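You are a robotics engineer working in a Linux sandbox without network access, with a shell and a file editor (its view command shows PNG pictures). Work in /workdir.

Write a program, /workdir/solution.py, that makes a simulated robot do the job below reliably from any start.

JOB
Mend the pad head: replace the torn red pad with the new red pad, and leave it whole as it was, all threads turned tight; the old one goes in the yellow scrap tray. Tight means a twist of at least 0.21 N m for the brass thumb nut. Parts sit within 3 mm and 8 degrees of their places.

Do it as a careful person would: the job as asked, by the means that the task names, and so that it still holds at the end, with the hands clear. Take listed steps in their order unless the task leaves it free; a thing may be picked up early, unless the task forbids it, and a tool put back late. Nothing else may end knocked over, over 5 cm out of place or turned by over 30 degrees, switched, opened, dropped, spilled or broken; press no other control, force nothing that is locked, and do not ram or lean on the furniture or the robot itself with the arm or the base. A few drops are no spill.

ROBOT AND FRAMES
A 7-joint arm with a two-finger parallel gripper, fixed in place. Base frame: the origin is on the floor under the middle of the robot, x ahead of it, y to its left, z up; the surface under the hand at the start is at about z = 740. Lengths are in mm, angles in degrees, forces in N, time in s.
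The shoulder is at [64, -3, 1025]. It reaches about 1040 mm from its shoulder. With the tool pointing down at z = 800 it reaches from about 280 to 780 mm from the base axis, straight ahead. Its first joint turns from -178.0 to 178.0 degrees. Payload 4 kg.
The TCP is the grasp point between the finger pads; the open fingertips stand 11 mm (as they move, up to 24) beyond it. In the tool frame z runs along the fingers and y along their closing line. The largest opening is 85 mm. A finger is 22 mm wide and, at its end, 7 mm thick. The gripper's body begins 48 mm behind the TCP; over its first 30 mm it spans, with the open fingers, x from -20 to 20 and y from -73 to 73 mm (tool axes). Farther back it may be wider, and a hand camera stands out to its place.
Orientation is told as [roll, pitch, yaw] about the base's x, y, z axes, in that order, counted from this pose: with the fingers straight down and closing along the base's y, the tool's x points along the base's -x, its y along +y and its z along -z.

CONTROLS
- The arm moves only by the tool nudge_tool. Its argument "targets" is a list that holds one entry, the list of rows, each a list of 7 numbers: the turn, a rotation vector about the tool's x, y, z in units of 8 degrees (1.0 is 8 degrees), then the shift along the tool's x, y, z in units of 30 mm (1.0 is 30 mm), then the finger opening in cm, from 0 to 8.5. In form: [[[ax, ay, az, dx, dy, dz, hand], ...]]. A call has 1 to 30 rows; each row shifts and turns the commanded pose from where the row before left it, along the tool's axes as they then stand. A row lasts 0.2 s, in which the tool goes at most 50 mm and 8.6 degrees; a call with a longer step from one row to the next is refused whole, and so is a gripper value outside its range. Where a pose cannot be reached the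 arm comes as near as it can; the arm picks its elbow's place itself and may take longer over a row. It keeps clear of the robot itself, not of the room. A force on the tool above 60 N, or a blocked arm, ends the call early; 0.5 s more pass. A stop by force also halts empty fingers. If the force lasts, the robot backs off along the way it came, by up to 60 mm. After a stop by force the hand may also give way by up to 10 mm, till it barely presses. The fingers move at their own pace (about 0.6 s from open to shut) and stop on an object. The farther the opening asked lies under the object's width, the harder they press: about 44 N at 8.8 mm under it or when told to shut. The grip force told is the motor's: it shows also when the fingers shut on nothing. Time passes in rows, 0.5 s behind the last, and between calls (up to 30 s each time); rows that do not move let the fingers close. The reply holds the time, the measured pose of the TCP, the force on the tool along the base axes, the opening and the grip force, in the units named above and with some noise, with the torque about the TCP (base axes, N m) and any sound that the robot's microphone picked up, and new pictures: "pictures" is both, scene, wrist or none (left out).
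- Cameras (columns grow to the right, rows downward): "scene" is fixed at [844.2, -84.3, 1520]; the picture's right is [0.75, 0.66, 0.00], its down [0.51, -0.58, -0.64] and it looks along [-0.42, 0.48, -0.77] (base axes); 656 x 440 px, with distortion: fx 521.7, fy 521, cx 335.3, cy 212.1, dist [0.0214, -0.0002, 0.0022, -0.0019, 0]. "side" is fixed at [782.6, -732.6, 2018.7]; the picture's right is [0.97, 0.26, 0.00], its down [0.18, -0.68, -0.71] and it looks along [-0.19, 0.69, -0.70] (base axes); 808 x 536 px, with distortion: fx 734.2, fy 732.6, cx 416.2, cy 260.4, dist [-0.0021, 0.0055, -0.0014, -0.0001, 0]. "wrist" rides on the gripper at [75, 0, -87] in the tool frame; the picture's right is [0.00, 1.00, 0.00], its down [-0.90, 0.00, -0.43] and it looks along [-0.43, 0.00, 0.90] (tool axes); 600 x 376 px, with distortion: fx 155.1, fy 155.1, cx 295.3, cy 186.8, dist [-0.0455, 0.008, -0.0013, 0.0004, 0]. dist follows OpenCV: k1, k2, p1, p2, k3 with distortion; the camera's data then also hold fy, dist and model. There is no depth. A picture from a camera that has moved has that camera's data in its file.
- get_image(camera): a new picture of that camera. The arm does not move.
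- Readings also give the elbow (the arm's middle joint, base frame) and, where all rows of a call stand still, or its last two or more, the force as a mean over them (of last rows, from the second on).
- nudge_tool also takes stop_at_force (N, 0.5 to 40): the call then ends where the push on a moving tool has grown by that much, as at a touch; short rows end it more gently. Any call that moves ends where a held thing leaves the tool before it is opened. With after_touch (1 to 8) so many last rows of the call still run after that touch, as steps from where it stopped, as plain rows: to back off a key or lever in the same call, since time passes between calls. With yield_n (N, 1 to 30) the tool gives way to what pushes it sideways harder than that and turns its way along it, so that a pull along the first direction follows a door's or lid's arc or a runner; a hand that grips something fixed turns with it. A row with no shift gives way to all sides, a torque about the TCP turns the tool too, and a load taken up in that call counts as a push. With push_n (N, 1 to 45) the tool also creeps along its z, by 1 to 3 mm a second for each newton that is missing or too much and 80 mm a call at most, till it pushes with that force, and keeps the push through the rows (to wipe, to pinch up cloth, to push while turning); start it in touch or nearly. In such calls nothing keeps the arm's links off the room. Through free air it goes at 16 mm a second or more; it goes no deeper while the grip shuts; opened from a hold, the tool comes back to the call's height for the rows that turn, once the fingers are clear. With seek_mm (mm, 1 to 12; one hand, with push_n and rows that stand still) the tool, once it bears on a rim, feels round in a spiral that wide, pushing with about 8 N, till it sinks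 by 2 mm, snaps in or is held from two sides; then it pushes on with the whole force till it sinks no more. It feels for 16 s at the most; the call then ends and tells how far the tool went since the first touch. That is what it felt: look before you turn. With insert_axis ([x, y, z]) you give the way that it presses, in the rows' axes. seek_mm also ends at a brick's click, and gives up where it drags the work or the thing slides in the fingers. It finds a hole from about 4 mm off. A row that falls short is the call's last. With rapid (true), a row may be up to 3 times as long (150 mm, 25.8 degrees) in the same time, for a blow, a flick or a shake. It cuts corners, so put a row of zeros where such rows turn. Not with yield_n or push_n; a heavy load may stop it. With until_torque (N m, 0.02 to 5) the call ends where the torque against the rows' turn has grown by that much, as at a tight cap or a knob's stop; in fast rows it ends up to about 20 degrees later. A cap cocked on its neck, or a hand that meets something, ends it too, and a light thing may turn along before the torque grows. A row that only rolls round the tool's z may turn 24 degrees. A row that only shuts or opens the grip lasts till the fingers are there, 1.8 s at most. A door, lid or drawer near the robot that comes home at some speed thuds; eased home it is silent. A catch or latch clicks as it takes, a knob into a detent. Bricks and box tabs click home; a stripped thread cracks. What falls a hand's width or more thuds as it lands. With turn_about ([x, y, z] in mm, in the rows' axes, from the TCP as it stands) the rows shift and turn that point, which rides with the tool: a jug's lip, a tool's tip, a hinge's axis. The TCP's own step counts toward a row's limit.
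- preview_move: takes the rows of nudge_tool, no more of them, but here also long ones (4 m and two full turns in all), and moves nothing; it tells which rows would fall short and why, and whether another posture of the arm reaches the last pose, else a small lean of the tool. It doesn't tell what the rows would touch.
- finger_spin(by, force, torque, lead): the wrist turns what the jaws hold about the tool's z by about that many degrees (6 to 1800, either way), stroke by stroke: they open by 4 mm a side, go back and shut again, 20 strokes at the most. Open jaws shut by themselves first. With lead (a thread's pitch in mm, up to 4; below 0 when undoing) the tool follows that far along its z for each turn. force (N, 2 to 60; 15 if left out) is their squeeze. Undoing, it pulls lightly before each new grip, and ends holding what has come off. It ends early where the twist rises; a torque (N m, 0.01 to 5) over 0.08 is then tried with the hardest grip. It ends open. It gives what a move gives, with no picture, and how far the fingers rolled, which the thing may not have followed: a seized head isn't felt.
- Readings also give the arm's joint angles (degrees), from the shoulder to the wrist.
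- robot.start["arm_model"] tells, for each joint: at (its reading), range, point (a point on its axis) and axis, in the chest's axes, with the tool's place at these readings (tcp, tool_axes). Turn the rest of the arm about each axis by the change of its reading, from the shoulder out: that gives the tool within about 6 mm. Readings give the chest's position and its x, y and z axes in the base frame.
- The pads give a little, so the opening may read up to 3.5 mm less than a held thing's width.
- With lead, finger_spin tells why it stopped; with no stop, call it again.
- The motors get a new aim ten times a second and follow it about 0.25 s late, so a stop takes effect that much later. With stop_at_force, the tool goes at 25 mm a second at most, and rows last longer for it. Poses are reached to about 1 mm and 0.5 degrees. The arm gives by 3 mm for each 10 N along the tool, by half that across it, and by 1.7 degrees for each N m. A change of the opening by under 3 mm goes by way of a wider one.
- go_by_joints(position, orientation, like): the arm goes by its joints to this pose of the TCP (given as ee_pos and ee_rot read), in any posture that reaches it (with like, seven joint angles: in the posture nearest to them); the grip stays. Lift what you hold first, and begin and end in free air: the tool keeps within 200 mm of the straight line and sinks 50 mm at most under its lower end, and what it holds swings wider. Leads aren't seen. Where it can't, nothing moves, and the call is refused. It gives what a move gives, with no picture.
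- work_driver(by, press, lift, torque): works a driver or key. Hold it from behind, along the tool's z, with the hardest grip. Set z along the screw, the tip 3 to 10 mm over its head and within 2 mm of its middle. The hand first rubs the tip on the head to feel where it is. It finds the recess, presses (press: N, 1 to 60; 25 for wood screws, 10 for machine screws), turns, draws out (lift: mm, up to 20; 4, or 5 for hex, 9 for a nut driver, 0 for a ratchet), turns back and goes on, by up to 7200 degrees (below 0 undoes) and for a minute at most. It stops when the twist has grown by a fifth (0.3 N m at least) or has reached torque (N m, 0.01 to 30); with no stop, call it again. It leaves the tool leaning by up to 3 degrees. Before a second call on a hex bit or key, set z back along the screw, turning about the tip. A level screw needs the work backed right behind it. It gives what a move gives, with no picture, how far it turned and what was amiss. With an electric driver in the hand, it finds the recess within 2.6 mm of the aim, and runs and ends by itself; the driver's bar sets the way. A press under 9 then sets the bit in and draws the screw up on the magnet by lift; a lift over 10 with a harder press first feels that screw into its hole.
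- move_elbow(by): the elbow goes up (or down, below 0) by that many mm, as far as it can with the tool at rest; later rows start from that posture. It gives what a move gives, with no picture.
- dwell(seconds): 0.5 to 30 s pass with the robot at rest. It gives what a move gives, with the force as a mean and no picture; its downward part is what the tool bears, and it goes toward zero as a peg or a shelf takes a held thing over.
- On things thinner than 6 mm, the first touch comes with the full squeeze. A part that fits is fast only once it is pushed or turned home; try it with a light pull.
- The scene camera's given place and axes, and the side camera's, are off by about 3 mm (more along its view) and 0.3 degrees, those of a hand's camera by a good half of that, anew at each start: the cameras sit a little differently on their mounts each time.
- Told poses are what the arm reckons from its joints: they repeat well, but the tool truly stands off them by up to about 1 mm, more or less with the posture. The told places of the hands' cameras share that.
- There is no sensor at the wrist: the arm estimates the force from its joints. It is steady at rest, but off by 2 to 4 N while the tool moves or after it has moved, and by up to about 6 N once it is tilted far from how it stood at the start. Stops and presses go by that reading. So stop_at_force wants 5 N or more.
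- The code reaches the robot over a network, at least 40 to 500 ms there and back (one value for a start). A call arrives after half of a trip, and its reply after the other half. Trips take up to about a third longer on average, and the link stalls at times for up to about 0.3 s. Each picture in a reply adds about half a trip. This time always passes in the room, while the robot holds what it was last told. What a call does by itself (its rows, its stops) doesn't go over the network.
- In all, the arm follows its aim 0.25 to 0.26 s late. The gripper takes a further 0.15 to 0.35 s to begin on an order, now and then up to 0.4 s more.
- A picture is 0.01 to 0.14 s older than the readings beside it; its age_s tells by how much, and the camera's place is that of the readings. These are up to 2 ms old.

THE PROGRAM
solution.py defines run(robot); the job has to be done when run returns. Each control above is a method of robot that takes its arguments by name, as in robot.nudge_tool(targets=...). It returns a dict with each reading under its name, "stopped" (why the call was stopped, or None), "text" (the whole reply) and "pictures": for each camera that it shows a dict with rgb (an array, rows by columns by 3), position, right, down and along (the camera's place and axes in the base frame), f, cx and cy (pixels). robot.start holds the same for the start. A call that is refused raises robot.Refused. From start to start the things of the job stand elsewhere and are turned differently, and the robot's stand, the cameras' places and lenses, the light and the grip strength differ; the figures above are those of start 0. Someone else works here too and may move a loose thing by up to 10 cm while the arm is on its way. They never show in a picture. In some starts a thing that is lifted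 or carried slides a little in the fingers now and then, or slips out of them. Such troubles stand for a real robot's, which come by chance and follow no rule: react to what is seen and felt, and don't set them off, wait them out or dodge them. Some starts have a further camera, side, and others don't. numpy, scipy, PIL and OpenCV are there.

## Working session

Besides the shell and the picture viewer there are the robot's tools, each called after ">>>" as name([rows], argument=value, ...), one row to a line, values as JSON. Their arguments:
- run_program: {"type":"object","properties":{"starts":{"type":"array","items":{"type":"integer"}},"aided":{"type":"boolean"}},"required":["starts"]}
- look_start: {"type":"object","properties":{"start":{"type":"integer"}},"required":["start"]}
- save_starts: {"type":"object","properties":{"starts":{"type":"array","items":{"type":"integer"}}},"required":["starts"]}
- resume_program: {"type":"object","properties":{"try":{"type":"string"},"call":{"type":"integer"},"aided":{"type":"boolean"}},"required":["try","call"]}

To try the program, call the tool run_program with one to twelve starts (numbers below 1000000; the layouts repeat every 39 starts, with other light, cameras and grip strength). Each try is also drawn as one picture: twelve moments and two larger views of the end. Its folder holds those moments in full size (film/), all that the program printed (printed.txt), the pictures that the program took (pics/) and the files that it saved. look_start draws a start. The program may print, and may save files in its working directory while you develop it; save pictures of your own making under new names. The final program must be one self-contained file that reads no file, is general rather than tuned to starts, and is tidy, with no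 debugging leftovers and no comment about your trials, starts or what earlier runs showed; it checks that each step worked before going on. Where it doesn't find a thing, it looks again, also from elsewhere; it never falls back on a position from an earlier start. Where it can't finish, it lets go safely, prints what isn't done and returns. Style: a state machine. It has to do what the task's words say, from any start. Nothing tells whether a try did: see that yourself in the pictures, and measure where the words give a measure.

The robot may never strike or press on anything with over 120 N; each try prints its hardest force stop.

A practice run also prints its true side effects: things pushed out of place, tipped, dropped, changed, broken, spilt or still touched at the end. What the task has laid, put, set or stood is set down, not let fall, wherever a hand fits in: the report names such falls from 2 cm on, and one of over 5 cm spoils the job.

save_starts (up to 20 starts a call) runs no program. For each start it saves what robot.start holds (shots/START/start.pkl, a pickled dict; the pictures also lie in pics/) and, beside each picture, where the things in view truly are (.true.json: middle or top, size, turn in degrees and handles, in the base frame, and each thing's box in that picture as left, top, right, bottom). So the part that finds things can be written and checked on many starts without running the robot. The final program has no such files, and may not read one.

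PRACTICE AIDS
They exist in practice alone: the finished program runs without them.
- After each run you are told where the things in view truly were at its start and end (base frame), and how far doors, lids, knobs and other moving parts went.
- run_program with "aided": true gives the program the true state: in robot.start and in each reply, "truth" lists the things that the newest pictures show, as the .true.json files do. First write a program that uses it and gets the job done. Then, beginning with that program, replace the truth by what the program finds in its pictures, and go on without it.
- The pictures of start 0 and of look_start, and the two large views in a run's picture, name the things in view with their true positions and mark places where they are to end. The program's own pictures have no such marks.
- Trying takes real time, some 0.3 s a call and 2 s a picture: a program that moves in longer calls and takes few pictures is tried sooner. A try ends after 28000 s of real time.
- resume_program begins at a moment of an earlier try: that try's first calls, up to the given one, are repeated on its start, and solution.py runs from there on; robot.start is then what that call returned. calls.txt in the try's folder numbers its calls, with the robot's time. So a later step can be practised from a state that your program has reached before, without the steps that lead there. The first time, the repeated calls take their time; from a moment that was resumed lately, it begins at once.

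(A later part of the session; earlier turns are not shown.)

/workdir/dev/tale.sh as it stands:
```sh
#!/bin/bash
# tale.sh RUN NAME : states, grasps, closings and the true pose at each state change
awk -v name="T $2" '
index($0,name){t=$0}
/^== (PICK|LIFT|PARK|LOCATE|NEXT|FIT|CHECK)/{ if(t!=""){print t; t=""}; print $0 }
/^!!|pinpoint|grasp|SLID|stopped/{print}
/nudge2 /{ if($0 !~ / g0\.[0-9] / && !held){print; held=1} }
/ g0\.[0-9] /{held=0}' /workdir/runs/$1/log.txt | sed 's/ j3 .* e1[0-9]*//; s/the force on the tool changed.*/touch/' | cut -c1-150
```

>>> run_program(starts=[148,149,150,156,157,158,159,160,161,162,163,164])

```text
start 148: the program ran to its end; ended at 1047 s after 415 calls; force stops 0; side effects: none; picture: runs/031_start148/film.png
truly, at the start (base frame, mm): blue printing pad middle [503.0, 501.0, 783.0], turned -45.0 degrees; new red pad middle [327.0, 762.0, 761.0], turned -171.0 degrees; white printing pad middle [571.0, 433.0, 783.0], turned -45.0 degrees; clamp plate middle [537.0, 467.0, 777.0], turned -45.0 degrees; dust cover middle [537.0, 467.0, 796.0], turned -45.0 degrees; brass thumb nut middle [463.0, 541.0, 788.0], turned -45.0 degrees; brass thumb nut middle [611.0, 393.0, 788.0], turned -45.0 degrees; torn red pad middle [537.0, 467.0, 783.0], turned -45.0 degrees; yellow scrap tray top [669.0, 272.0, 744.0], turned -55.0 degrees; scrap tray middle [669.0, 272.0, 760.0], turned -55.0 degrees
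truly, at the end (base frame, mm): blue printing pad middle [504.0, 501.0, 783.0], turned -45.0 degrees; new red pad middle [538.0, 467.0, 783.0], turned 135.0 degrees; white printing pad middle [572.0, 433.0, 783.0], turned -45.0 degrees; clamp plate middle [538.0, 467.0, 777.0], turned -45.0 degrees; dust cover middle [538.0, 467.0, 796.0], turned -45.0 degrees; brass thumb nut middle [463.0, 541.0, 788.0], turned -35.0 degrees; brass thumb nut middle [612.0, 393.0, 788.0], turned 21.0 degrees; torn red pad middle [675.0, 270.0, 765.0], turned -45.0 degrees; yellow scrap tray top [669.0, 272.0, 744.0], turned -55.0 degrees; pad head middle [538.0, 467.0, 771.0], turned -45.0 degrees; scrap tray middle [669.0, 272.0, 760.0], turned -55.0 degrees; leaflet middle [711.0, 665.0, 873.0], turned -30.0 degrees
Done: the new pad is in, both nuts are tight, the cover is on, the torn pad is in the tray.

start 149: the program ran to its end; ended at 1009 s after 416 calls; force stops 0; side effects: none; picture: runs/031_start149/film.png
truly, at the start (base frame, mm): blue printing pad middle [539.0, 465.0, 783.0], turned -45.0 degrees; new red pad middle [388.0, 476.0, 761.0], turned -14.0 degrees; white printing pad middle [607.0, 397.0, 783.0], turned -45.0 degrees; clamp plate middle [573.0, 431.0, 777.0], turned -45.0 degrees; dust cover middle [573.0, 431.0, 796.0], turned -45.0 degrees; brass thumb nut middle [499.0, 506.0, 788.0], turned -45.0 degrees; brass thumb nut middle [647.0, 357.0, 788.0], turned -45.0 degrees; torn red pad middle [573.0, 431.0, 783.0], turned -45.0 degrees; yellow scrap tray top [774.0, 244.0, 744.0], turned -72.0 degrees; pad head middle [573.0, 431.0, 771.0], turned -45.0 degrees; scrap tray middle [774.0, 244.0, 760.0], turned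 -72.0 degrees
truly, at the end (base frame, mm): blue printing pad middle [539.0, 466.0, 783.0], turned -45.0 degrees; new red pad middle [573.0, 432.0, 783.0], turned -45.0 degrees; white printing pad middle [606.0, 398.0, 783.0], turned -45.0 degrees; clamp plate middle [573.0, 432.0, 777.0], turned -45.0 degrees; dust cover middle [573.0, 432.0, 796.0], turned -45.0 degrees; brass thumb nut middle [498.0, 506.0, 788.0], turned -26.0 degrees; brass thumb nut middle [647.0, 357.0, 788.0], turned -117.0 degrees; torn red pad middle [775.0, 242.0, 765.0], turned -20.0 degrees; yellow scrap tray top [774.0, 244.0, 744.0], turned -72.0 degrees; pad head middle [572.0, 432.0, 771.0], turned -45.0 degrees; scrap tray middle [774.0, 244.0, 760.0], turned -72.0 degrees; leaflet middle [646.0, 691.0, 873.0], turned -38.0 degrees
Done: the new pad is in, both nuts are tight, the cover is on, the torn pad is in the tray.

start 150: the program ran to its end; ended at 1080 s after 418 calls; force stops 0; side effects: none; picture: runs/031_start150/film.png
truly, at the start (base frame, mm): blue printing pad middle [433.0, 572.0, 783.0], turned -45.0 degrees; new red pad middle [334.0, 730.0, 761.0], turned 172.0 degrees; white printing pad middle [500.0, 504.0, 783.0], turned -45.0 degrees; clamp plate middle [466.0, 538.0, 777.0], turned -45.0 degrees; dust cover middle [466.0, 538.0, 796.0], turned -45.0 degrees; brass thumb nut middle [392.0, 612.0, 788.0], turned -45.0 degrees; brass thumb nut middle [541.0, 463.0, 788.0], turned -45.0 degrees; torn red pad middle [466.0, 538.0, 783.0], turned -45.0 degrees; yellow scrap tray top [547.0, 294.0, 744.0], turned -53.0 degrees; pad head middle [466.0, 538.0, 771.0], turned -45.0 degrees; scrap tray middle [547.0, 294.0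, 760.0], turned -53.0 degrees
truly, at the end (base frame, mm): blue printing pad middle [433.0, 571.0, 783.0], turned -45.0 degrees; new red pad middle [467.0, 537.0, 783.0], turned -135.0 degrees; white printing pad middle [500.0, 503.0, 783.0], turned -45.0 degrees; clamp plate middle [467.0, 538.0, 777.0], turned -45.0 degrees; dust cover middle [467.0, 537.0, 796.0], turned -45.0 degrees; brass thumb nut middle [392.0, 611.0, 788.0], turned -22.0 degrees; brass thumb nut middle [541.0, 463.0, 788.0], turned 37.0 degrees; torn red pad middle [545.0, 293.0, 765.0], turned -45.0 degrees; yellow scrap tray top [547.0, 294.0, 744.0], turned -53.0 degrees; pad head middle [466.0, 537.0, 771.0], turned -45.0 degrees; scrap tray middle [547.0, 294.0, 760.0], turned -53.0 degrees; leaflet middle [705.0, 659.0, 873.0], turned -26.0 degrees
Done: the new pad is in, both nuts are tight, the cover is on, the torn pad is in the tray.

start 156: the program ran to its end; ended at 963 s after 395 calls; force stops 0; side effects: none; picture: runs/031_start156/film.png
truly, at the start (base frame, mm): blue printing pad middle [433.0, 501.0, 783.0], turned -45.0 degrees; new red pad middle [312.0, 651.0, 761.0], turned -171.0 degrees; white printing pad middle [500.0, 433.0, 783.0], turned -45.0 degrees; clamp plate middle [467.0, 467.0, 777.0], turned -45.0 degrees; dust cover middle [467.0, 467.0, 796.0], turned -45.0 degrees; brass thumb nut middle [392.0, 541.0, 788.0], turned -45.0 degrees; brass thumb nut middle [541.0, 393.0, 788.0], turned -45.0 degrees; torn red pad middle [467.0, 467.0, 783.0], turned -45.0 degrees; yellow scrap tray top [620.0, 212.0, 744.0], turned -23.0 degrees; pad head middle [467.0, 467.0, 771.0], turned -45.0 degrees; scrap tray middle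 [620.0, 212.0, 760.0], turned -23.0 degrees
truly, at the end (base frame, mm): blue printing pad middle [432.0, 501.0, 783.0], turned -45.0 degrees; new red pad middle [466.0, 467.0, 783.0], turned 135.0 degrees; white printing pad middle [500.0, 433.0, 783.0], turned -45.0 degrees; clamp plate middle [466.0, 467.0, 777.0], turned -45.0 degrees; dust cover middle [466.0, 467.0, 796.0], turned -45.0 degrees; brass thumb nut middle [392.0, 541.0, 788.0], turned -6.0 degrees; brass thumb nut middle [541.0, 393.0, 788.0], turned 19.0 degrees; torn red pad middle [620.0, 207.0, 765.0], turned -45.0 degrees; yellow scrap tray top [620.0, 212.0, 744.0], turned -23.0 degrees; pad head middle [466.0, 467.0, 771.0], turned -45.0 degrees; scrap tray middle [620.0, 212.0, 760.0], turned -23.0 degrees
Done: the new pad is in, both nuts are tight, the cover is on, the torn pad is in the tray.

start 157: the program ran to its end; ended at 1044 s after 419 calls; force stops 0; side effects: none; picture: runs/031_start157/film.png
truly, at the start (base frame, mm): blue printing pad middle [574.0, 430.0, 783.0], turned -45.0 degrees; new red pad middle [374.0, 461.0, 761.0], turned -174.0 degrees; white printing pad middle [642.0, 362.0, 783.0], turned -45.0 degrees; clamp plate middle [608.0, 396.0, 777.0], turned -45.0 degrees; dust cover middle [608.0, 396.0, 796.0], turned -45.0 degrees; brass thumb nut middle [534.0, 470.0, 788.0], turned -45.0 degrees; brass thumb nut middle [682.0, 322.0, 788.0], turned -45.0 degrees; torn red pad middle [608.0, 396.0, 783.0], turned -45.0 degrees; yellow scrap tray top [733.0, 168.0, 744.0], turned -11.0 degrees
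truly, at the end (base frame, mm): blue printing pad middle [574.0, 430.0, 783.0], turned -45.0 degrees; new red pad middle [608.0, 396.0, 783.0], turned -136.0 degrees; white printing pad middle [642.0, 363.0, 783.0], turned -45.0 degrees; clamp plate middle [609.0, 397.0, 777.0], turned -45.0 degrees; dust cover middle [608.0, 397.0, 796.0], turned -45.0 degrees; brass thumb nut middle [534.0, 471.0, 788.0], turned -27.0 degrees; brass thumb nut middle [682.0, 322.0, 788.0], turned 4.0 degrees; torn red pad middle [731.0, 171.0, 765.0], turned -45.0 degrees; yellow scrap tray top [733.0, 168.0, 744.0], turned -11.0 degrees; pad head middle [608.0, 396.0, 771.0], turned -45.0 degrees; scrap tray middle [733.0, 168.0, 760.0], turned -11.0 degrees
Done: the new pad is in, both nuts are tight, the cover is on, the torn pad is in the tray.

start 158: the program ran to its end; ended at 1094 s after 416 calls; force stops 0; side effects: none; picture: runs/031_start158/film.png
truly, at the start (base frame, mm): blue printing pad middle [468.0, 465.0, 783.0], turned -45.0 degrees; new red pad middle [312.0, 597.0, 761.0], turned 1.0 degrees; white printing pad middle [536.0, 398.0, 783.0], turned -45.0 degrees; clamp plate middle [502.0, 432.0, 777.0], turned -45.0 degrees; dust cover middle [502.0, 432.0, 796.0], turned -45.0 degrees; brass thumb nut middle [428.0, 506.0, 788.0], turned -45.0 degrees; brass thumb nut middle [576.0, 357.0, 788.0], turned -45.0 degrees; torn red pad middle [502.0, 432.0, 783.0], turned -45.0 degrees; yellow scrap tray top [700.0, 252.0, 744.0], turned -65.0 degrees; pad head middle [502.0, 432.0, 771.0], turned -45.0 degrees
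truly, at the end (base frame, mm): blue printing pad middle [468.0, 465.0, 783.0], turned -45.0 degrees; new red pad middle [502.0, 431.0, 783.0], turned 45.0 degrees; white printing pad middle [536.0, 398.0, 783.0], turned -45.0 degrees; clamp plate middle [502.0, 432.0, 777.0], turned -45.0 degrees; dust cover middle [502.0, 432.0, 796.0], turned -45.0 degrees; brass thumb nut middle [427.0, 505.0, 788.0], turned -21.0 degrees; brass thumb nut middle [576.0, 357.0, 788.0], turned -156.0 degrees; torn red pad middle [704.0, 250.0, 765.0], turned -45.0 degrees; yellow scrap tray top [700.0, 252.0, 744.0], turned -65.0 degrees; pad head middle [502.0, 431.0, 771.0], turned -45.0 degrees; scrap tray middle [700.0, 252.0, 760.0], turned -65.0 degrees; leaflet middle [719.0, 586.0, 873.0], turned -49.0 degrees
Done: the new pad is in, both nuts are tight, the cover is on, the torn pad is in the tray.

start 159: the program ran to its end; ended at 1397 s after 554 calls; force stops 0; side effects: none; picture: runs/031_start159/film.png
truly, at the start (base frame, mm): blue printing pad middle [468.0, 465.0, 783.0], turned -45.0 degrees; new red pad middle [324.0, 671.0, 761.0], turned 96.0 degrees; white printing pad middle [536.0, 397.0, 783.0], turned -45.0 degrees; clamp plate middle [502.0, 431.0, 777.0], turned -45.0 degrees; dust cover middle [502.0, 431.0, 796.0], turned -45.0 degrees; brass thumb nut middle [428.0, 506.0, 788.0], turned -45.0 degrees; brass thumb nut middle [576.0, 357.0, 788.0], turned -45.0 degrees; torn red pad middle [502.0, 431.0, 783.0], turned -45.0 degrees; yellow scrap tray top [675.0, 226.0, 744.0], turned -51.0 degrees; scrap tray middle [675.0, 226.0, 760.0], turned -51.0 degrees
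truly, at the end (base frame, mm): blue printing pad middle [468.0, 465.0, 783.0], turned -45.0 degrees; new red pad middle [502.0, 431.0, 783.0], turned 135.0 degrees; white printing pad middle [536.0, 398.0, 783.0], turned -45.0 degrees; clamp plate middle [501.0, 432.0, 777.0], turned -45.0 degrees; dust cover middle [502.0, 432.0, 796.0], turned -45.0 degrees; brass thumb nut middle [428.0, 506.0, 788.0], turned 21.0 degrees; brass thumb nut middle [576.0, 357.0, 788.0], turned 21.0 degrees; torn red pad middle [678.0, 221.0, 765.0], turned -48.0 degrees; yellow scrap tray top [675.0, 226.0, 744.0], turned -51.0 degrees; pad head middle [502.0, 431.0, 771.0], turned -45.0 degrees; scrap tray middle [675.0, 226.0, 760.0], turned -51.0 degrees; leaflet middle [696.0, 620.0, 873.0], turned -36.0 degrees
Done: the new pad is in, both nuts are tight, the cover is on, the torn pad is in the tray.

start 160: the program ran to its end; ended at 1226 s after 471 calls; force stops 0; side effects: none; picture: runs/031_start160/film.png
truly, at the start (base frame, mm): blue printing pad middle [397.0, 536.0, 783.0], turned -45.0 degrees; new red pad middle [281.0, 672.0, 761.0], turned 47.0 degrees; white printing pad middle [465.0, 468.0, 783.0], turned -45.0 degrees; clamp plate middle [431.0, 502.0, 777.0], turned -45.0 degrees; dust cover middle [431.0, 502.0, 796.0], turned -45.0 degrees; brass thumb nut middle [357.0, 576.0, 788.0], turned -45.0 degrees; brass thumb nut middle [505.0, 428.0, 788.0], turned -45.0 degrees; torn red pad middle [431.0, 502.0, 783.0], turned -45.0 degrees; yellow scrap tray top [687.0, 395.0, 744.0], turned -35.0 degrees
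truly, at the end (base frame, mm): blue printing pad middle [397.0, 536.0, 783.0], turned -45.0 degrees; new red pad middle [431.0, 501.0, 783.0], turned 45.0 degrees; white printing pad middle [465.0, 468.0, 783.0], turned -45.0 degrees; clamp plate middle [431.0, 502.0, 777.0], turned -45.0 degrees; dust cover middle [432.0, 503.0, 796.0], turned -45.0 degrees; brass thumb nut middle [357.0, 576.0, 788.0], turned -28.0 degrees; brass thumb nut middle [506.0, 428.0, 788.0], turned 24.0 degrees; torn red pad middle [684.0, 399.0, 765.0], turned -75.0 degrees; yellow scrap tray top [687.0, 395.0, 744.0], turned -35.0 degrees; pad head middle [431.0, 502.0, 771.0], turned -45.0 degrees; scrap tray middle [687.0, 395.0, 760.0], turned -35.0 degrees
Done: the new pad is in, both nuts are tight, the cover is on, the torn pad is in the tray.

start 161: the program ran to its end; ended at 1111 s after 493 calls; force stops 0; side effects: none; picture: runs/031_start161/film.png
truly, at the start (base frame, mm): blue printing pad middle [433.0, 359.0, 783.0], turned -45.0 degrees; new red pad middle [283.0, 378.0, 761.0], turned 98.0 degrees; white printing pad middle [501.0, 292.0, 783.0], turned -45.0 degrees; clamp plate middle [467.0, 325.0, 777.0], turned -45.0 degrees; dust cover middle [467.0, 325.0, 796.0], turned -45.0 degrees; brass thumb nut middle [392.0, 400.0, 788.0], turned -45.0 degrees; brass thumb nut middle [541.0, 251.0, 788.0], turned -45.0 degrees; torn red pad middle [467.0, 325.0, 783.0], turned -45.0 degrees; yellow scrap tray top [658.0, 80.0, 744.0], turned -35.0 degrees; scrap tray middle [658.0, 80.0, 760.0], turned -35.0 degrees; pad head middle [467.0, 325.0, 771.0], turned -45.0 degrees
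truly, at the end (base frame, mm): blue printing pad middle [432.0, 359.0, 783.0], turned -45.0 degrees; new red pad middle [466.0, 326.0, 783.0], turned 45.0 degrees; white printing pad middle [500.0, 292.0, 783.0], turned -45.0 degrees; clamp plate middle [467.0, 326.0, 777.0], turned -45.0 degrees; dust cover middle [467.0, 326.0, 796.0], turned -45.0 degrees; brass thumb nut middle [392.0, 400.0, 788.0], turned -21.0 degrees; brass thumb nut middle [541.0, 251.0, 788.0], turned 37.0 degrees; torn red pad middle [659.0, 82.0, 765.0], turned -45.0 degrees; yellow scrap tray top [658.0, 80.0, 744.0], turned -35.0 degrees; pad head middle [466.0, 326.0, 771.0], turned -45.0 degrees; leaflet middle [592.0, 485.0, 873.0], turned -36.0 degrees; scrap tray middle [658.0, 80.0, 760.0], turned -35.0 degrees
Done: the new pad is in, both nuts are tight, the cover is on, the torn pad is in the tray.

start 162: the program ran to its end; ended at 908 s after 396 calls; force stops 0; side effects: none; picture: runs/031_start162/film.png
truly, at the start (base frame, mm): blue printing pad middle [433.0, 430.0, 783.0], turned -45.0 degrees; new red pad middle [339.0, 307.0, 761.0], turned 51.0 degrees; white printing pad middle [500.0, 362.0, 783.0], turned -45.0 degrees; clamp plate middle [467.0, 396.0, 777.0], turned -45.0 degrees; dust cover middle [467.0, 396.0, 796.0], turned -45.0 degrees; brass thumb nut middle [392.0, 470.0, 788.0], turned -45.0 degrees; brass thumb nut middle [541.0, 322.0, 788.0], turned -45.0 degrees; torn red pad middle [467.0, 396.0, 783.0], turned -45.0 degrees; yellow scrap tray top [704.0, 241.0, 744.0], turned -62.0 degrees; pad head middle [467.0, 396.0, 771.0], turned -45.0 degrees
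truly, at the end (base frame, mm): blue printing pad middle [432.0, 430.0, 783.0], turned -45.0 degrees; new red pad middle [466.0, 396.0, 783.0], turned 45.0 degrees; white printing pad middle [500.0, 363.0, 783.0], turned -45.0 degrees; clamp plate middle [466.0, 397.0, 777.0], turned -45.0 degrees; dust cover middle [466.0, 396.0, 796.0], turned -45.0 degrees; brass thumb nut middle [392.0, 471.0, 788.0], turned -25.0 degrees; brass thumb nut middle [541.0, 322.0, 788.0], turned 33.0 degrees; torn red pad middle [708.0, 236.0, 765.0], turned -60.0 degrees; yellow scrap tray top [705.0, 241.0, 744.0], turned -62.0 degrees; pad head middle [466.0, 396.0, 771.0], turned -45.0 degrees; scrap tray middle [705.0, 241.0, 760.0], turned -62.0 degrees
Done: the new pad is in, both nuts are tight, the cover is on, the torn pad is in the tray.

start 163: the program ran to its end; ended at 1329 s after 536 calls; force stops 0; side effects: none; picture: runs/031_start163/film.png
truly, at the start (base frame, mm): blue printing pad middle [362.0, 430.0, 783.0], turned -45.0 degrees; new red pad middle [388.0, 553.0, 761.0], turned 65.0 degrees; white printing pad middle [430.0, 362.0, 783.0], turned -45.0 degrees; clamp plate middle [396.0, 396.0, 777.0], turned -45.0 degrees; dust cover middle [396.0, 396.0, 796.0], turned -45.0 degrees; brass thumb nut middle [322.0, 470.0, 788.0], turned -45.0 degrees; brass thumb nut middle [470.0, 322.0, 788.0], turned -45.0 degrees; torn red pad middle [396.0, 396.0, 783.0], turned -45.0 degrees; yellow scrap tray top [463.0, 138.0, 744.0], turned -39.0 degrees; pad head middle [396.0, 396.0, 771.0], turned -45.0 degrees; scrap tray middle [463.0, 138.0, 760.0], turned -39.0 degrees; leaflet middle [547.0, 663.0, 873.0], turned -51.0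 degrees
truly, at the end (base frame, mm): blue printing pad middle [362.0, 430.0, 783.0], turned -45.0 degrees; new red pad middle [396.0, 396.0, 783.0], turned -44.0 degrees; white printing pad middle [430.0, 363.0, 783.0], turned -45.0 degrees; clamp plate middle [396.0, 397.0, 777.0], turned -45.0 degrees; dust cover middle [396.0, 396.0, 796.0], turned -45.0 degrees; brass thumb nut middle [321.0, 471.0, 788.0], turned -40.0 degrees; brass thumb nut middle [470.0, 322.0, 788.0], turned 19.0 degrees; torn red pad middle [465.0, 138.0, 765.0], turned -44.0 degrees; yellow scrap tray top [463.0, 138.0, 744.0], turned -39.0 degrees; pad head middle [396.0, 396.0, 771.0], turned -45.0 degrees; scrap tray middle [463.0, 138.0, 760.0], turned -39.0 degrees
Done: the new pad is in, both nuts are tight, the cover is on, the torn pad is in the tray.

start 164: the program ran to its end; ended at 982 s after 399 calls; force stops 0; side effects: none; picture: runs/031_start164/film.png
truly, at the start (base frame, mm): blue printing pad middle [539.0, 465.0, 783.0], turned -45.0 degrees; new red pad middle [454.0, 402.0, 761.0], turned 100.0 degrees; white printing pad middle [607.0, 398.0, 783.0], turned -45.0 degrees; clamp plate middle [573.0, 432.0, 777.0], turned -45.0 degrees; dust cover middle [573.0, 432.0, 796.0], turned -45.0 degrees; brass thumb nut middle [498.0, 506.0, 788.0], turned -45.0 degrees; brass thumb nut middle [647.0, 357.0, 788.0], turned -45.0 degrees; torn red pad middle [573.0, 432.0, 783.0], turned -45.0 degrees; yellow scrap tray top [777.0, 228.0, 744.0], turned -59.0 degrees
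truly, at the end (base frame, mm): blue printing pad middle [539.0, 466.0, 783.0], turned -45.0 degrees; new red pad middle [573.0, 432.0, 783.0], turned 134.0 degrees; white printing pad middle [607.0, 398.0, 783.0], turned -45.0 degrees; clamp plate middle [572.0, 432.0, 777.0], turned -45.0 degrees; dust cover middle [573.0, 431.0, 796.0], turned -45.0 degrees; brass thumb nut middle [498.0, 506.0, 788.0], turned -39.0 degrees; brass thumb nut middle [647.0, 358.0, 788.0], turned 43.0 degrees; torn red pad middle [774.0, 227.0, 765.0], turned -14.0 degrees; yellow scrap tray top [777.0, 228.0, 744.0], turned -59.0 degrees; pad head middle [573.0, 432.0, 771.0], turned -45.0 degrees; scrap tray middle [777.0, 228.0, 760.0], turned -59.0 degrees; leaflet middle [753.0, 595.0, 873.0], turned -63.0 degrees
Done: the new pad is in, both nuts are tight, the cover is on, the torn pad is in the tray.
```

```bash
cd /workdir && cp solution.py /tmp/solution_v9_final.py; ls runs/031_start159; head -c 1500 runs/031_start159/calls.txt
```

```text
calls.txt
film
film.png
pics
printed.txt
solution.py
1 1.4 s nudge_tool
2 1.8 s get_image
3 2.3 s get_image
4 9.9 s nudge_tool
5 10.8 s nudge_tool
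6 15.2 s nudge_tool
7 16.1 s nudge_tool
8 25.2 s nudge_tool
9 26.2 s nudge_tool
10 29.8 s nudge_tool
11 30.7 s nudge_tool
12 33.8 s nudge_tool
13 35.0 s nudge_tool
14 38.5 s nudge_tool
15 39.5 s nudge_tool
16 40.8 s nudge_tool
17 44.2 s nudge_tool
18 45.2 s nudge_tool
19 47.8 s nudge_tool
20 48.9 s nudge_tool
21 55.8 s nudge_tool
22 56.8 s nudge_tool
23 57.8 s nudge_tool
24 60.6 s nudge_tool
25 61.6 s nudge_tool
26 64.2 s nudge_tool
27 65.1 s nudge_tool
28 68.1 s nudge_tool
29 69.1 s nudge_tool
30 81.5 s nudge_tool
31 82.4 s nudge_tool
32 83.6 s nudge_tool
33 85.8 s nudge_tool
34 86.8 s nudge_tool
35 88.0 s nudge_tool
36 89.6 s nudge_tool
37 91.5 s nudge_tool
38 92.5 s nudge_tool
39 99.7 s nudge_tool
40 101.1 s nudge_tool
41 102.0 s nudge_tool
42 103.3 s nudge_tool
43 103.8 s get_image
44 104.3 s get_image
45 105.7 s nudge_tool
46 107.3 s nudge_tool
47 109.5 s nudge_tool
48 111.1 s nudge_tool
49 112.9 s nudge_tool
50 119.8 s nudge_tool
51 122.1 s nudge_tool
52 124.1 s nudge_tool
53 125.3 s nudge_tool
54 126.5 s nudge_tool
55 128.0 s nudge_tool
56 133.7 s nudge_tool
57 139.6 s nudge_tool
58 145.4 s nudge_tool
59 151.2 s nudge_tool
60 157.1 s nudge_tool
61 162.8 s nudge_tool
62 168.6 s nudge_tool
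63 174.4 s nudge_tool
64 180.2 s nudge_tool
65 186.0 s nudge_tool
66 191.8 s nudge_tool
67 192.9 s nudge_tool
68 194.1 s nudge_tool
69 200.1 s nudge_tool
70 205.9 s nudge_tool
71 207.1 s nudge
```

View /workdir/runs/031_start159/film.png

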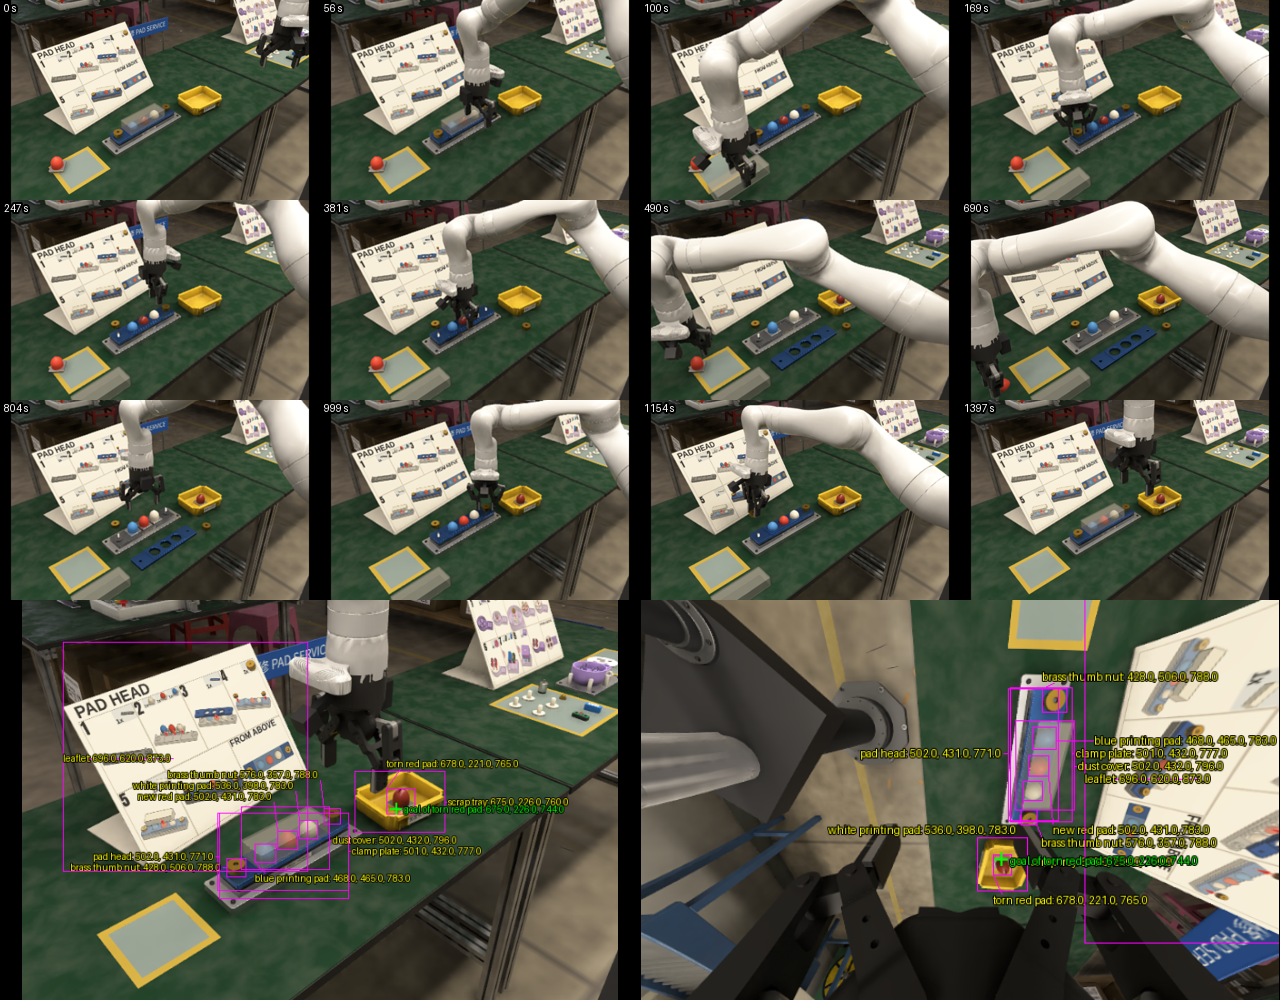

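```bash
cd /workdir && dev/tale.sh 030_start20 "torn red pad" | awk '/PICK torn/{p=1} p' | head -60
```

```text
== PICK torn pad call 221 t 560.9 cpu 68
    grasp w33.5 (12.5,) tilt 0 [ 0.    0.   35.58  0.    0.    0.  ] open 51.5
  #227 nudge2  t573.5 p[501.2, 502.1, 798.1] r[-0.2, -0.2, -44.9] F[-0.17, 0.18, 1.08] Tz-0.02 w34.0 g26.4 
== LIFT torn pad call 227 t 573.5 cpu 69
    SLID torn pad [ 0.   -0.71  0.2   0.32 -3.16  0.61]
!! SCRAP: the torn pad was DROPPED
      T torn red pad [576.0, 356.0, 757.0] yaw 49.0 tilt 123 z [721.0, 793.0]
== LOCATE torn pad call 236 t 582.8 cpu 69
    pinpoint torn pad sup 0.56 [ 556.54  357.94  768.44 -130.81   41.23 -135.24] tilt 122 cpu 11.0
    pinpoint torn pad sup 0.57 [ 556.84  358.21  768.9  -131.33   40.85 -136.05] tilt 123 cpu 12.2
    pinpoint torn pad sup 0.68 [284.19 624.27 903.01 -44.73   5.95  72.3 ] tilt 72 cpu 22.1
    pinpoint torn pad sup -0.08 [ 257.05  681.09  761.78  137.28   76.56 -178.34] tilt 103 cpu 22.9
    pinpoint torn pad sup 0.46 [ 556.03  358.93  769.03 -131.69   42.15 -132.94] tilt 120 cpu 16.7
    pinpoint torn pad sup 0.22 [213.07 390.15 908.73 -98.7  -76.88 100.15] tilt 92 cpu 20.8
!! LOCATE: the torn pad isn't seen
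== LOCATE torn pad call 298 t 827.3 cpu 201
    pinpoint torn pad sup 0.64 [ 556.74  358.58  769.37 -132.03   40.26 -136.22] tilt 123 cpu 10.5
    pinpoint torn pad sup 0.58 [ 556.58  358.5   769.17 -131.62   40.33 -135.67] tilt 123 cpu 11.5
    pinpoint torn pad sup 0.10 [501.24 512.14 808.81 -45.55   6.91  -3.14] tilt 8 cpu 21.1
    pinpoint torn pad sup 0.31 [ 291.07  522.3   881.52  119.5    84.41 -172.87] tilt 96 cpu 17.9
    pinpoint torn pad sup 0.55 [ 556.78  358.2   769.1  -131.4    40.3  -136.24] tilt 123 cpu 13.4
== PICK torn pad call 353 t 1035.5 cpu 300
    grasp w42 (3.7, 12) tilt 160 [ -5.57   0.   -12.72  -0.    20.   180.  ] open 52
  #359 nudge2  t1059.8 p[548.2, 363.2, 780.5] r[35.4, 24.7, -147.0] F[-3.06, 0.08, 3.67] Tz0.19 w42.2 g43.4 
== LIFT torn pad call 359 t 1059.8 cpu 300
      T torn red pad [577.0, 355.0, 773.0] yaw 49.0 tilt 122 z [736.0, 809.0]
== PARK torn pad call 360 t 1061.6 cpu 301
!! PARK: there is no free place for the torn pad
      T torn red pad [577.0, 356.0, 799.0] yaw 49.0 tilt 122 z [762.0, 835.0]
== PARK torn pad call 361 t 1064.0 cpu 301
!! PARK: there is no free place for the torn pad
      T torn red pad [577.0, 356.0, 825.0] yaw 49.0 tilt 122 z [788.0, 861.0]
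== PARK torn pad call 362 t 1066.4 cpu 301
!! PARK: there is no free place for the torn pad
      T torn red pad [577.0, 355.0, 850.0] yaw 49.0 tilt 122 z [813.0, 886.0]
== PARK torn pad call 363 t 1068.8 cpu 301
!! PARK: there is no free place for the torn pad
      T torn red pad [578.0, 356.0, 875.0] yaw 49.0 tilt 122 z [839.0, 912.0]
== PARK torn pad call 364 t 1071.2 cpu 301
!! PARK: there is no free place for the torn pad
      T torn red pad [578.0, 356.0, 902.0] yaw 49.0 tilt 122 z [865.0, 938.0]
== PARK torn pad call 365 t 1073.6 cpu 301
!! PARK: there is no free place for the torn pad
      T torn red pad [578.0, 356.0, 927.0] yaw 49.0 tilt 122 z [891.0, 963.0]
== PARK torn pad call 366 t 1076.0 cpu 301
!! PARK: there is no free place for the torn pad
      T torn red pad [578.0, 356.0, 953.0] yaw 49.0 tilt 122 z [916.0, 989.0]
== PARK torn pad call 367 t 1078.5 cpu 301
!! PARK: there is no free place for the torn pad
  #371 nudge26 {'stop_at_force': 6} t1100.0 p[553.1, 367.2, 787.8] r[35.5, 24.9, -147.0] F[-0.7, -1.6, 0.7] Tz0.33 w42.2 g43.8 stopped in row 6: touch
!! GIVE_UP: there is no free place for the torn pad
```

```bash
cd /workdir && dev/tale.sh 030_start33 "dust cover" | head -40
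```

```text
  #14 nudge19 {'stop_at_force': 6} t40.9 p[390.6, 612.2, 819.7] r[-0.2, 0.0, -44.7] F[0.4, -0.9, 0.5] Tz-0.09 w9.8 g0.0 stopped in row 18: touch
== NEXT dust cover call 29 t 74.3 cpu 15
== NEXT dust cover call 29 t 74.3 cpu 15
== PICK dust cover call 29 t 74.3 cpu 15
    grasp w56 (12, 20) tilt 0 [ 0.   0.  31.8  0.   0.   0. ] open 74
  #36 nudge2  t96.1 p[466.8, 536.5, 811.8] r[0.0, -0.2, -44.7] F[1.4, 0.85, 0.29] Tz0.06 w56.2 g30.7 
== LIFT dust cover call 36 t 96.1 cpu 15
== LIFT dust cover call 36 t 96.1 cpu 15
      T dust cover [466.0, 537.0, 813.0] yaw -45.0 tilt 0 z [797.0, 829.0]
== PARK dust cover call 38 t 99.4 cpu 15
!! PARK: the dust cover was DROPPED
      T dust cover [518.0, 504.0, 794.0] yaw -49.0 tilt 20 z [761.0, 827.0]
== LOCATE dust cover call 42 t 106.7 cpu 16
    pinpoint dust cover sup 0.84 [503.24 493.7  785.61 -45.24  -1.08 -84.95] tilt 85 cpu 9.7
== PICK dust cover call 50 t 126.1 cpu 26
    grasp w33 (12,) tilt 90 [ 45.   -35.12  16.5    0.     0.    90.  ] open 51
  #56 nudge2  t146.9 p[539.5, 467.1, 827.4] r[4.2, -1.1, -45.3] F[-8.72, -7.58, 6.65] Tz0.06 w29.6 g15.3 
== LIFT dust cover call 56 t 146.9 cpu 26
== LIFT dust cover call 56 t 146.9 cpu 26
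  #57 nudge6 {'stop_at_force': 13} t149.0 p[540.3, 467.3, 832.4] r[4.6, -1.3, -45.4] F[0.2, 0.5, 0.8] Tz-0.13 w40.6 g0.0 stopped in row 6: the held th
!! LIFT: the dust cover slipped out of the fingers
      T dust cover [523.0, 509.0, 797.0] yaw -50.0 tilt 34 z [764.0, 831.0]
== LOCATE dust cover call 59 t 152.4 cpu 26
    pinpoint dust cover sup 0.64 [544.05 527.59 768.05 -49.78   3.05  84.14] tilt 84 cpu 9.2
    pinpoint dust cover sup 0.64 [497.37 503.23 780.57 -45.29   0.96 -89.42] tilt 89 cpu 9.4
    pinpoint dust cover sup 0.42 [527.89 529.41 754.46 -49.81   2.94  20.88] tilt 21 cpu 8.9
    pinpoint dust cover sup 0.62 [519.16 522.43 777.24 -45.39  -1.15  94.08] tilt 94 cpu 8.7
    pinpoint dust cover sup 0.28 [ 582.87  739.42  796.84  -50.2    -4.7  -170.46] tilt 169 cpu 8.1
== PICK dust cover call 114 t 332.1 cpu 80
!! PICK: the hand finds no room to take the dust cover
== LOCATE dust cover call 116 t 343.4 cpu 80
    pinpoint dust cover sup 0.62 [497.28 501.44 778.54 -45.    -2.1  -84.36] tilt 84 cpu 8.7
    pinpoint dust cover sup 0.72 [542.8  546.92 774.89 -44.85  -3.55  88.8 ] tilt 89 cpu 9.3
    pinpoint dust cover sup 0.70 [ 544.96  737.52  777.1  -116.42   -4.54   85.48] tilt 85 cpu 8.0
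    pinpoint dust cover sup 1.07 [515.72 502.77 783.43 -49.77   3.5  -33.57] tilt 34 cpu 9.1
== PICK dust cover call 160 t 475.2 cpu 122
!! PICK: the hand finds no room to take the dust cover
== LOCATE dust cover call 162 t 487.3 cpu 122
    pinpoint dust cover sup 1.08 [515.69 502.6  784.13 -49.66   3.49 -34.02] tilt 34 cpu 9.1
== PICK dust cover call 171 t 510.5 cpu 132
```

```bash
cd /workdir && dev/tale.sh 030_start31 "brass thumb nut" | awk '/DROPPED/{n++} {a[NR]=$0} END{for(i=NR-42;i<=NR;i++)print a[i]}' | cut -c1-130; ls runs/030_start31/pin*
```

```text
== LIFT clamp plate call 472 t 1099.1 cpu 205
== FIT clamp plate call 474 t 1103.2 cpu 205
  #486 nudge19 {'stop_at_force': 6} t1121.3 p[537.2, 466.8, 796.4] r[-0.4, 0.1, -44.9] F[-1.1, -0.2, -1.3] Tz0.26 w55.9 g32.2 stop
== CHECK clamp plate call 491 t 1143.8 cpu 205
== NEXT thumb nut call 499 t 1159.8 cpu 206
== PICK thumb nut call 499 t 1159.8 cpu 206
    grasp w30 (3.5, 13) tilt 0 [  0.    0.   26.9 -30.    0.    0. ] open 48
  #506 nudge2  t1171.8 p[715.6, 148.4, 767.5] r[0.0, 0.3, -75.1] F[-1.02, -0.5, 2.3] Tz0.11 w29.2 g32.6 
      T brass thumb nut [715.0, 149.0, 748.0] yaw 31.0 tilt 0 z [740.0, 756.0]
== LIFT thumb nut call 507 t 1172.5 cpu 206
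      T brass thumb nut [715.0, 148.0, 767.0] yaw 31.0 tilt 0 z [759.0, 775.0]
== FIT thumb nut call 509 t 1175.4 cpu 206
!! FIT: the thumb nut was DROPPED
      T brass thumb nut [628.0, 300.0, 752.0] yaw 88.0 tilt 180 z [744.0, 760.0]
== LOCATE thumb nut call 513 t 1182.3 cpu 206
    pinpoint thumb nut sup 0.50 [679.29 335.53 775.37 -54.51   7.1  -85.68] tilt 86 cpu 15.1
    pinpoint thumb nut sup 0.53 [742.72 223.32 776.12  37.83 -87.73 -91.  ] tilt 90 cpu 14.2
    pinpoint thumb nut sup 0.56 [731.58 240.26 769.68 -69.78  77.73 -16.67] tilt 78 cpu 14.0
    pinpoint thumb nut sup 0.51 [359.67 572.28 754.54 -44.28  11.2   92.39] tilt 92 cpu 12.8
    pinpoint thumb nut sup 0.52 [425.46 642.45 746.46 -51.76  65.32  -4.97] tilt 65 cpu 13.2
!! LOCATE: the thumb nut isn't seen
== LOCATE thumb nut call 567 t 1362.5 cpu 288
    pinpoint thumb nut sup 0.38 [697.24 349.49 772.87 -53.71  -5.17  88.06] tilt 88 cpu 15.4
    pinpoint thumb nut sup 0.26 [703.4  194.2  778.31 -54.82 -86.49   2.3 ] tilt 86 cpu 14.2
    pinpoint thumb nut sup 0.42 [680.01 335.83 772.11 -53.09  -0.1  -92.76] tilt 93 cpu 12.2
    pinpoint thumb nut sup 0.45 [358.19 572.65 746.75 -47.42  74.88  -2.54] tilt 75 cpu 11.7
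    pinpoint thumb nut sup 0.56 [361.67 711.07 743.36 -72.48 -62.15  26.1 ] tilt 65 cpu 9.8
!! LOCATE: the thumb nut isn't seen
== LOCATE thumb nut call 624 t 1555.3 cpu 362
    pinpoint thumb nut sup 0.39 [698.54 349.17 775.68 -56.01 -11.43  88.49] tilt 89 cpu 12.3
    pinpoint thumb nut sup 0.37 [677.43 207.97 780.88 -43.98  56.35   8.84] tilt 57 cpu 13.2
    pinpoint thumb nut sup 0.60 [730.16 240.27 778.65  48.    79.17 102.62] tilt 92 cpu 12.5
    pinpoint thumb nut sup 0.41 [302.5  600.51 751.94 -46.74 -10.51 -81.77] tilt 82 cpu 12.2
    pinpoint thumb nut sup 0.29 [568.21 735.58 767.45 -97.99 -10.7  157.9 ] tilt 156 cpu 9.6
!! LOCATE: the thumb nut isn't seen
== LOCATE thumb nut call 680 t 1735.1 cpu 433
    pinpoint thumb nut sup 0.53 [698.69 349.94 780.02 -52.06  -2.57  89.24] tilt 89 cpu 14.6
    pinpoint thumb nut sup 0.52 [742.09 222.92 777.93  35.95 -80.14 -90.38] tilt 90 cpu 15.5
    pinpoint thumb nut sup 0.46 [730.73 239.33 771.28 -50.79  74.45   0.29] tilt 74 cpu 14.4
    pinpoint thumb nut sup 0.23 [363.25 573.03 741.06 -46.83   5.42  81.91] tilt 82 cpu 10.7
    pinpoint thumb nut sup 0.78 [ 574.08  818.22  752.61 -133.78  -75.31  106.36] tilt 94 cpu 12.0
    pinpoint thumb nut sup 0.49 [ 559.06  801.5   772.84 -126.55  -74.56   97.98] tilt 92 cpu 14.0
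!! LOCATE: the thumb nut isn't seen
runs/030_start31/pin0050.pkl
runs/030_start31/pin0064.pkl
runs/030_start31/pin0072.pkl
runs/030_start31/pin0080.pkl
runs/030_start31/pin0141.pkl
runs/030_start31/pin0234.pkl
runs/030_start31/pin0284.pkl
runs/030_start31/pin0292.pkl
runs/030_start31/pin0323.pkl
runs/030_start31/pin0367.pkl
runs/030_start31/pin0456.pkl
runs/030_start31/pin0464.pkl
runs/030_start31/pin0521.pkl
runs/030_start31/pin0535.pkl
runs/030_start31/pin0543.pkl
runs/030_start31/pin0557.pkl
runs/030_start31/pin0565.pkl
runs/030_start31/pin0576.pkl
runs/030_start31/pin0591.pkl
runs/030_start31/pin0599.pkl
runs/030_start31/pin0614.pkl
runs/030_start31/pin0622.pkl
runs/030_start31/pin0632.pkl
runs/030_start31/pin0647.pkl
runs/030_start31/pin0655.pkl
runs/030_start31/pin0670.pkl
runs/030_start31/pin0678.pkl
runs/030_start31/pin0688.pkl
runs/030_start31/pin0702.pkl
runs/030_start31/pin0710.pkl
runs/030_start31/pin0724.pkl
runs/030_start31/pin0732.pkl
runs/030_start31/pin0740.pkl
```

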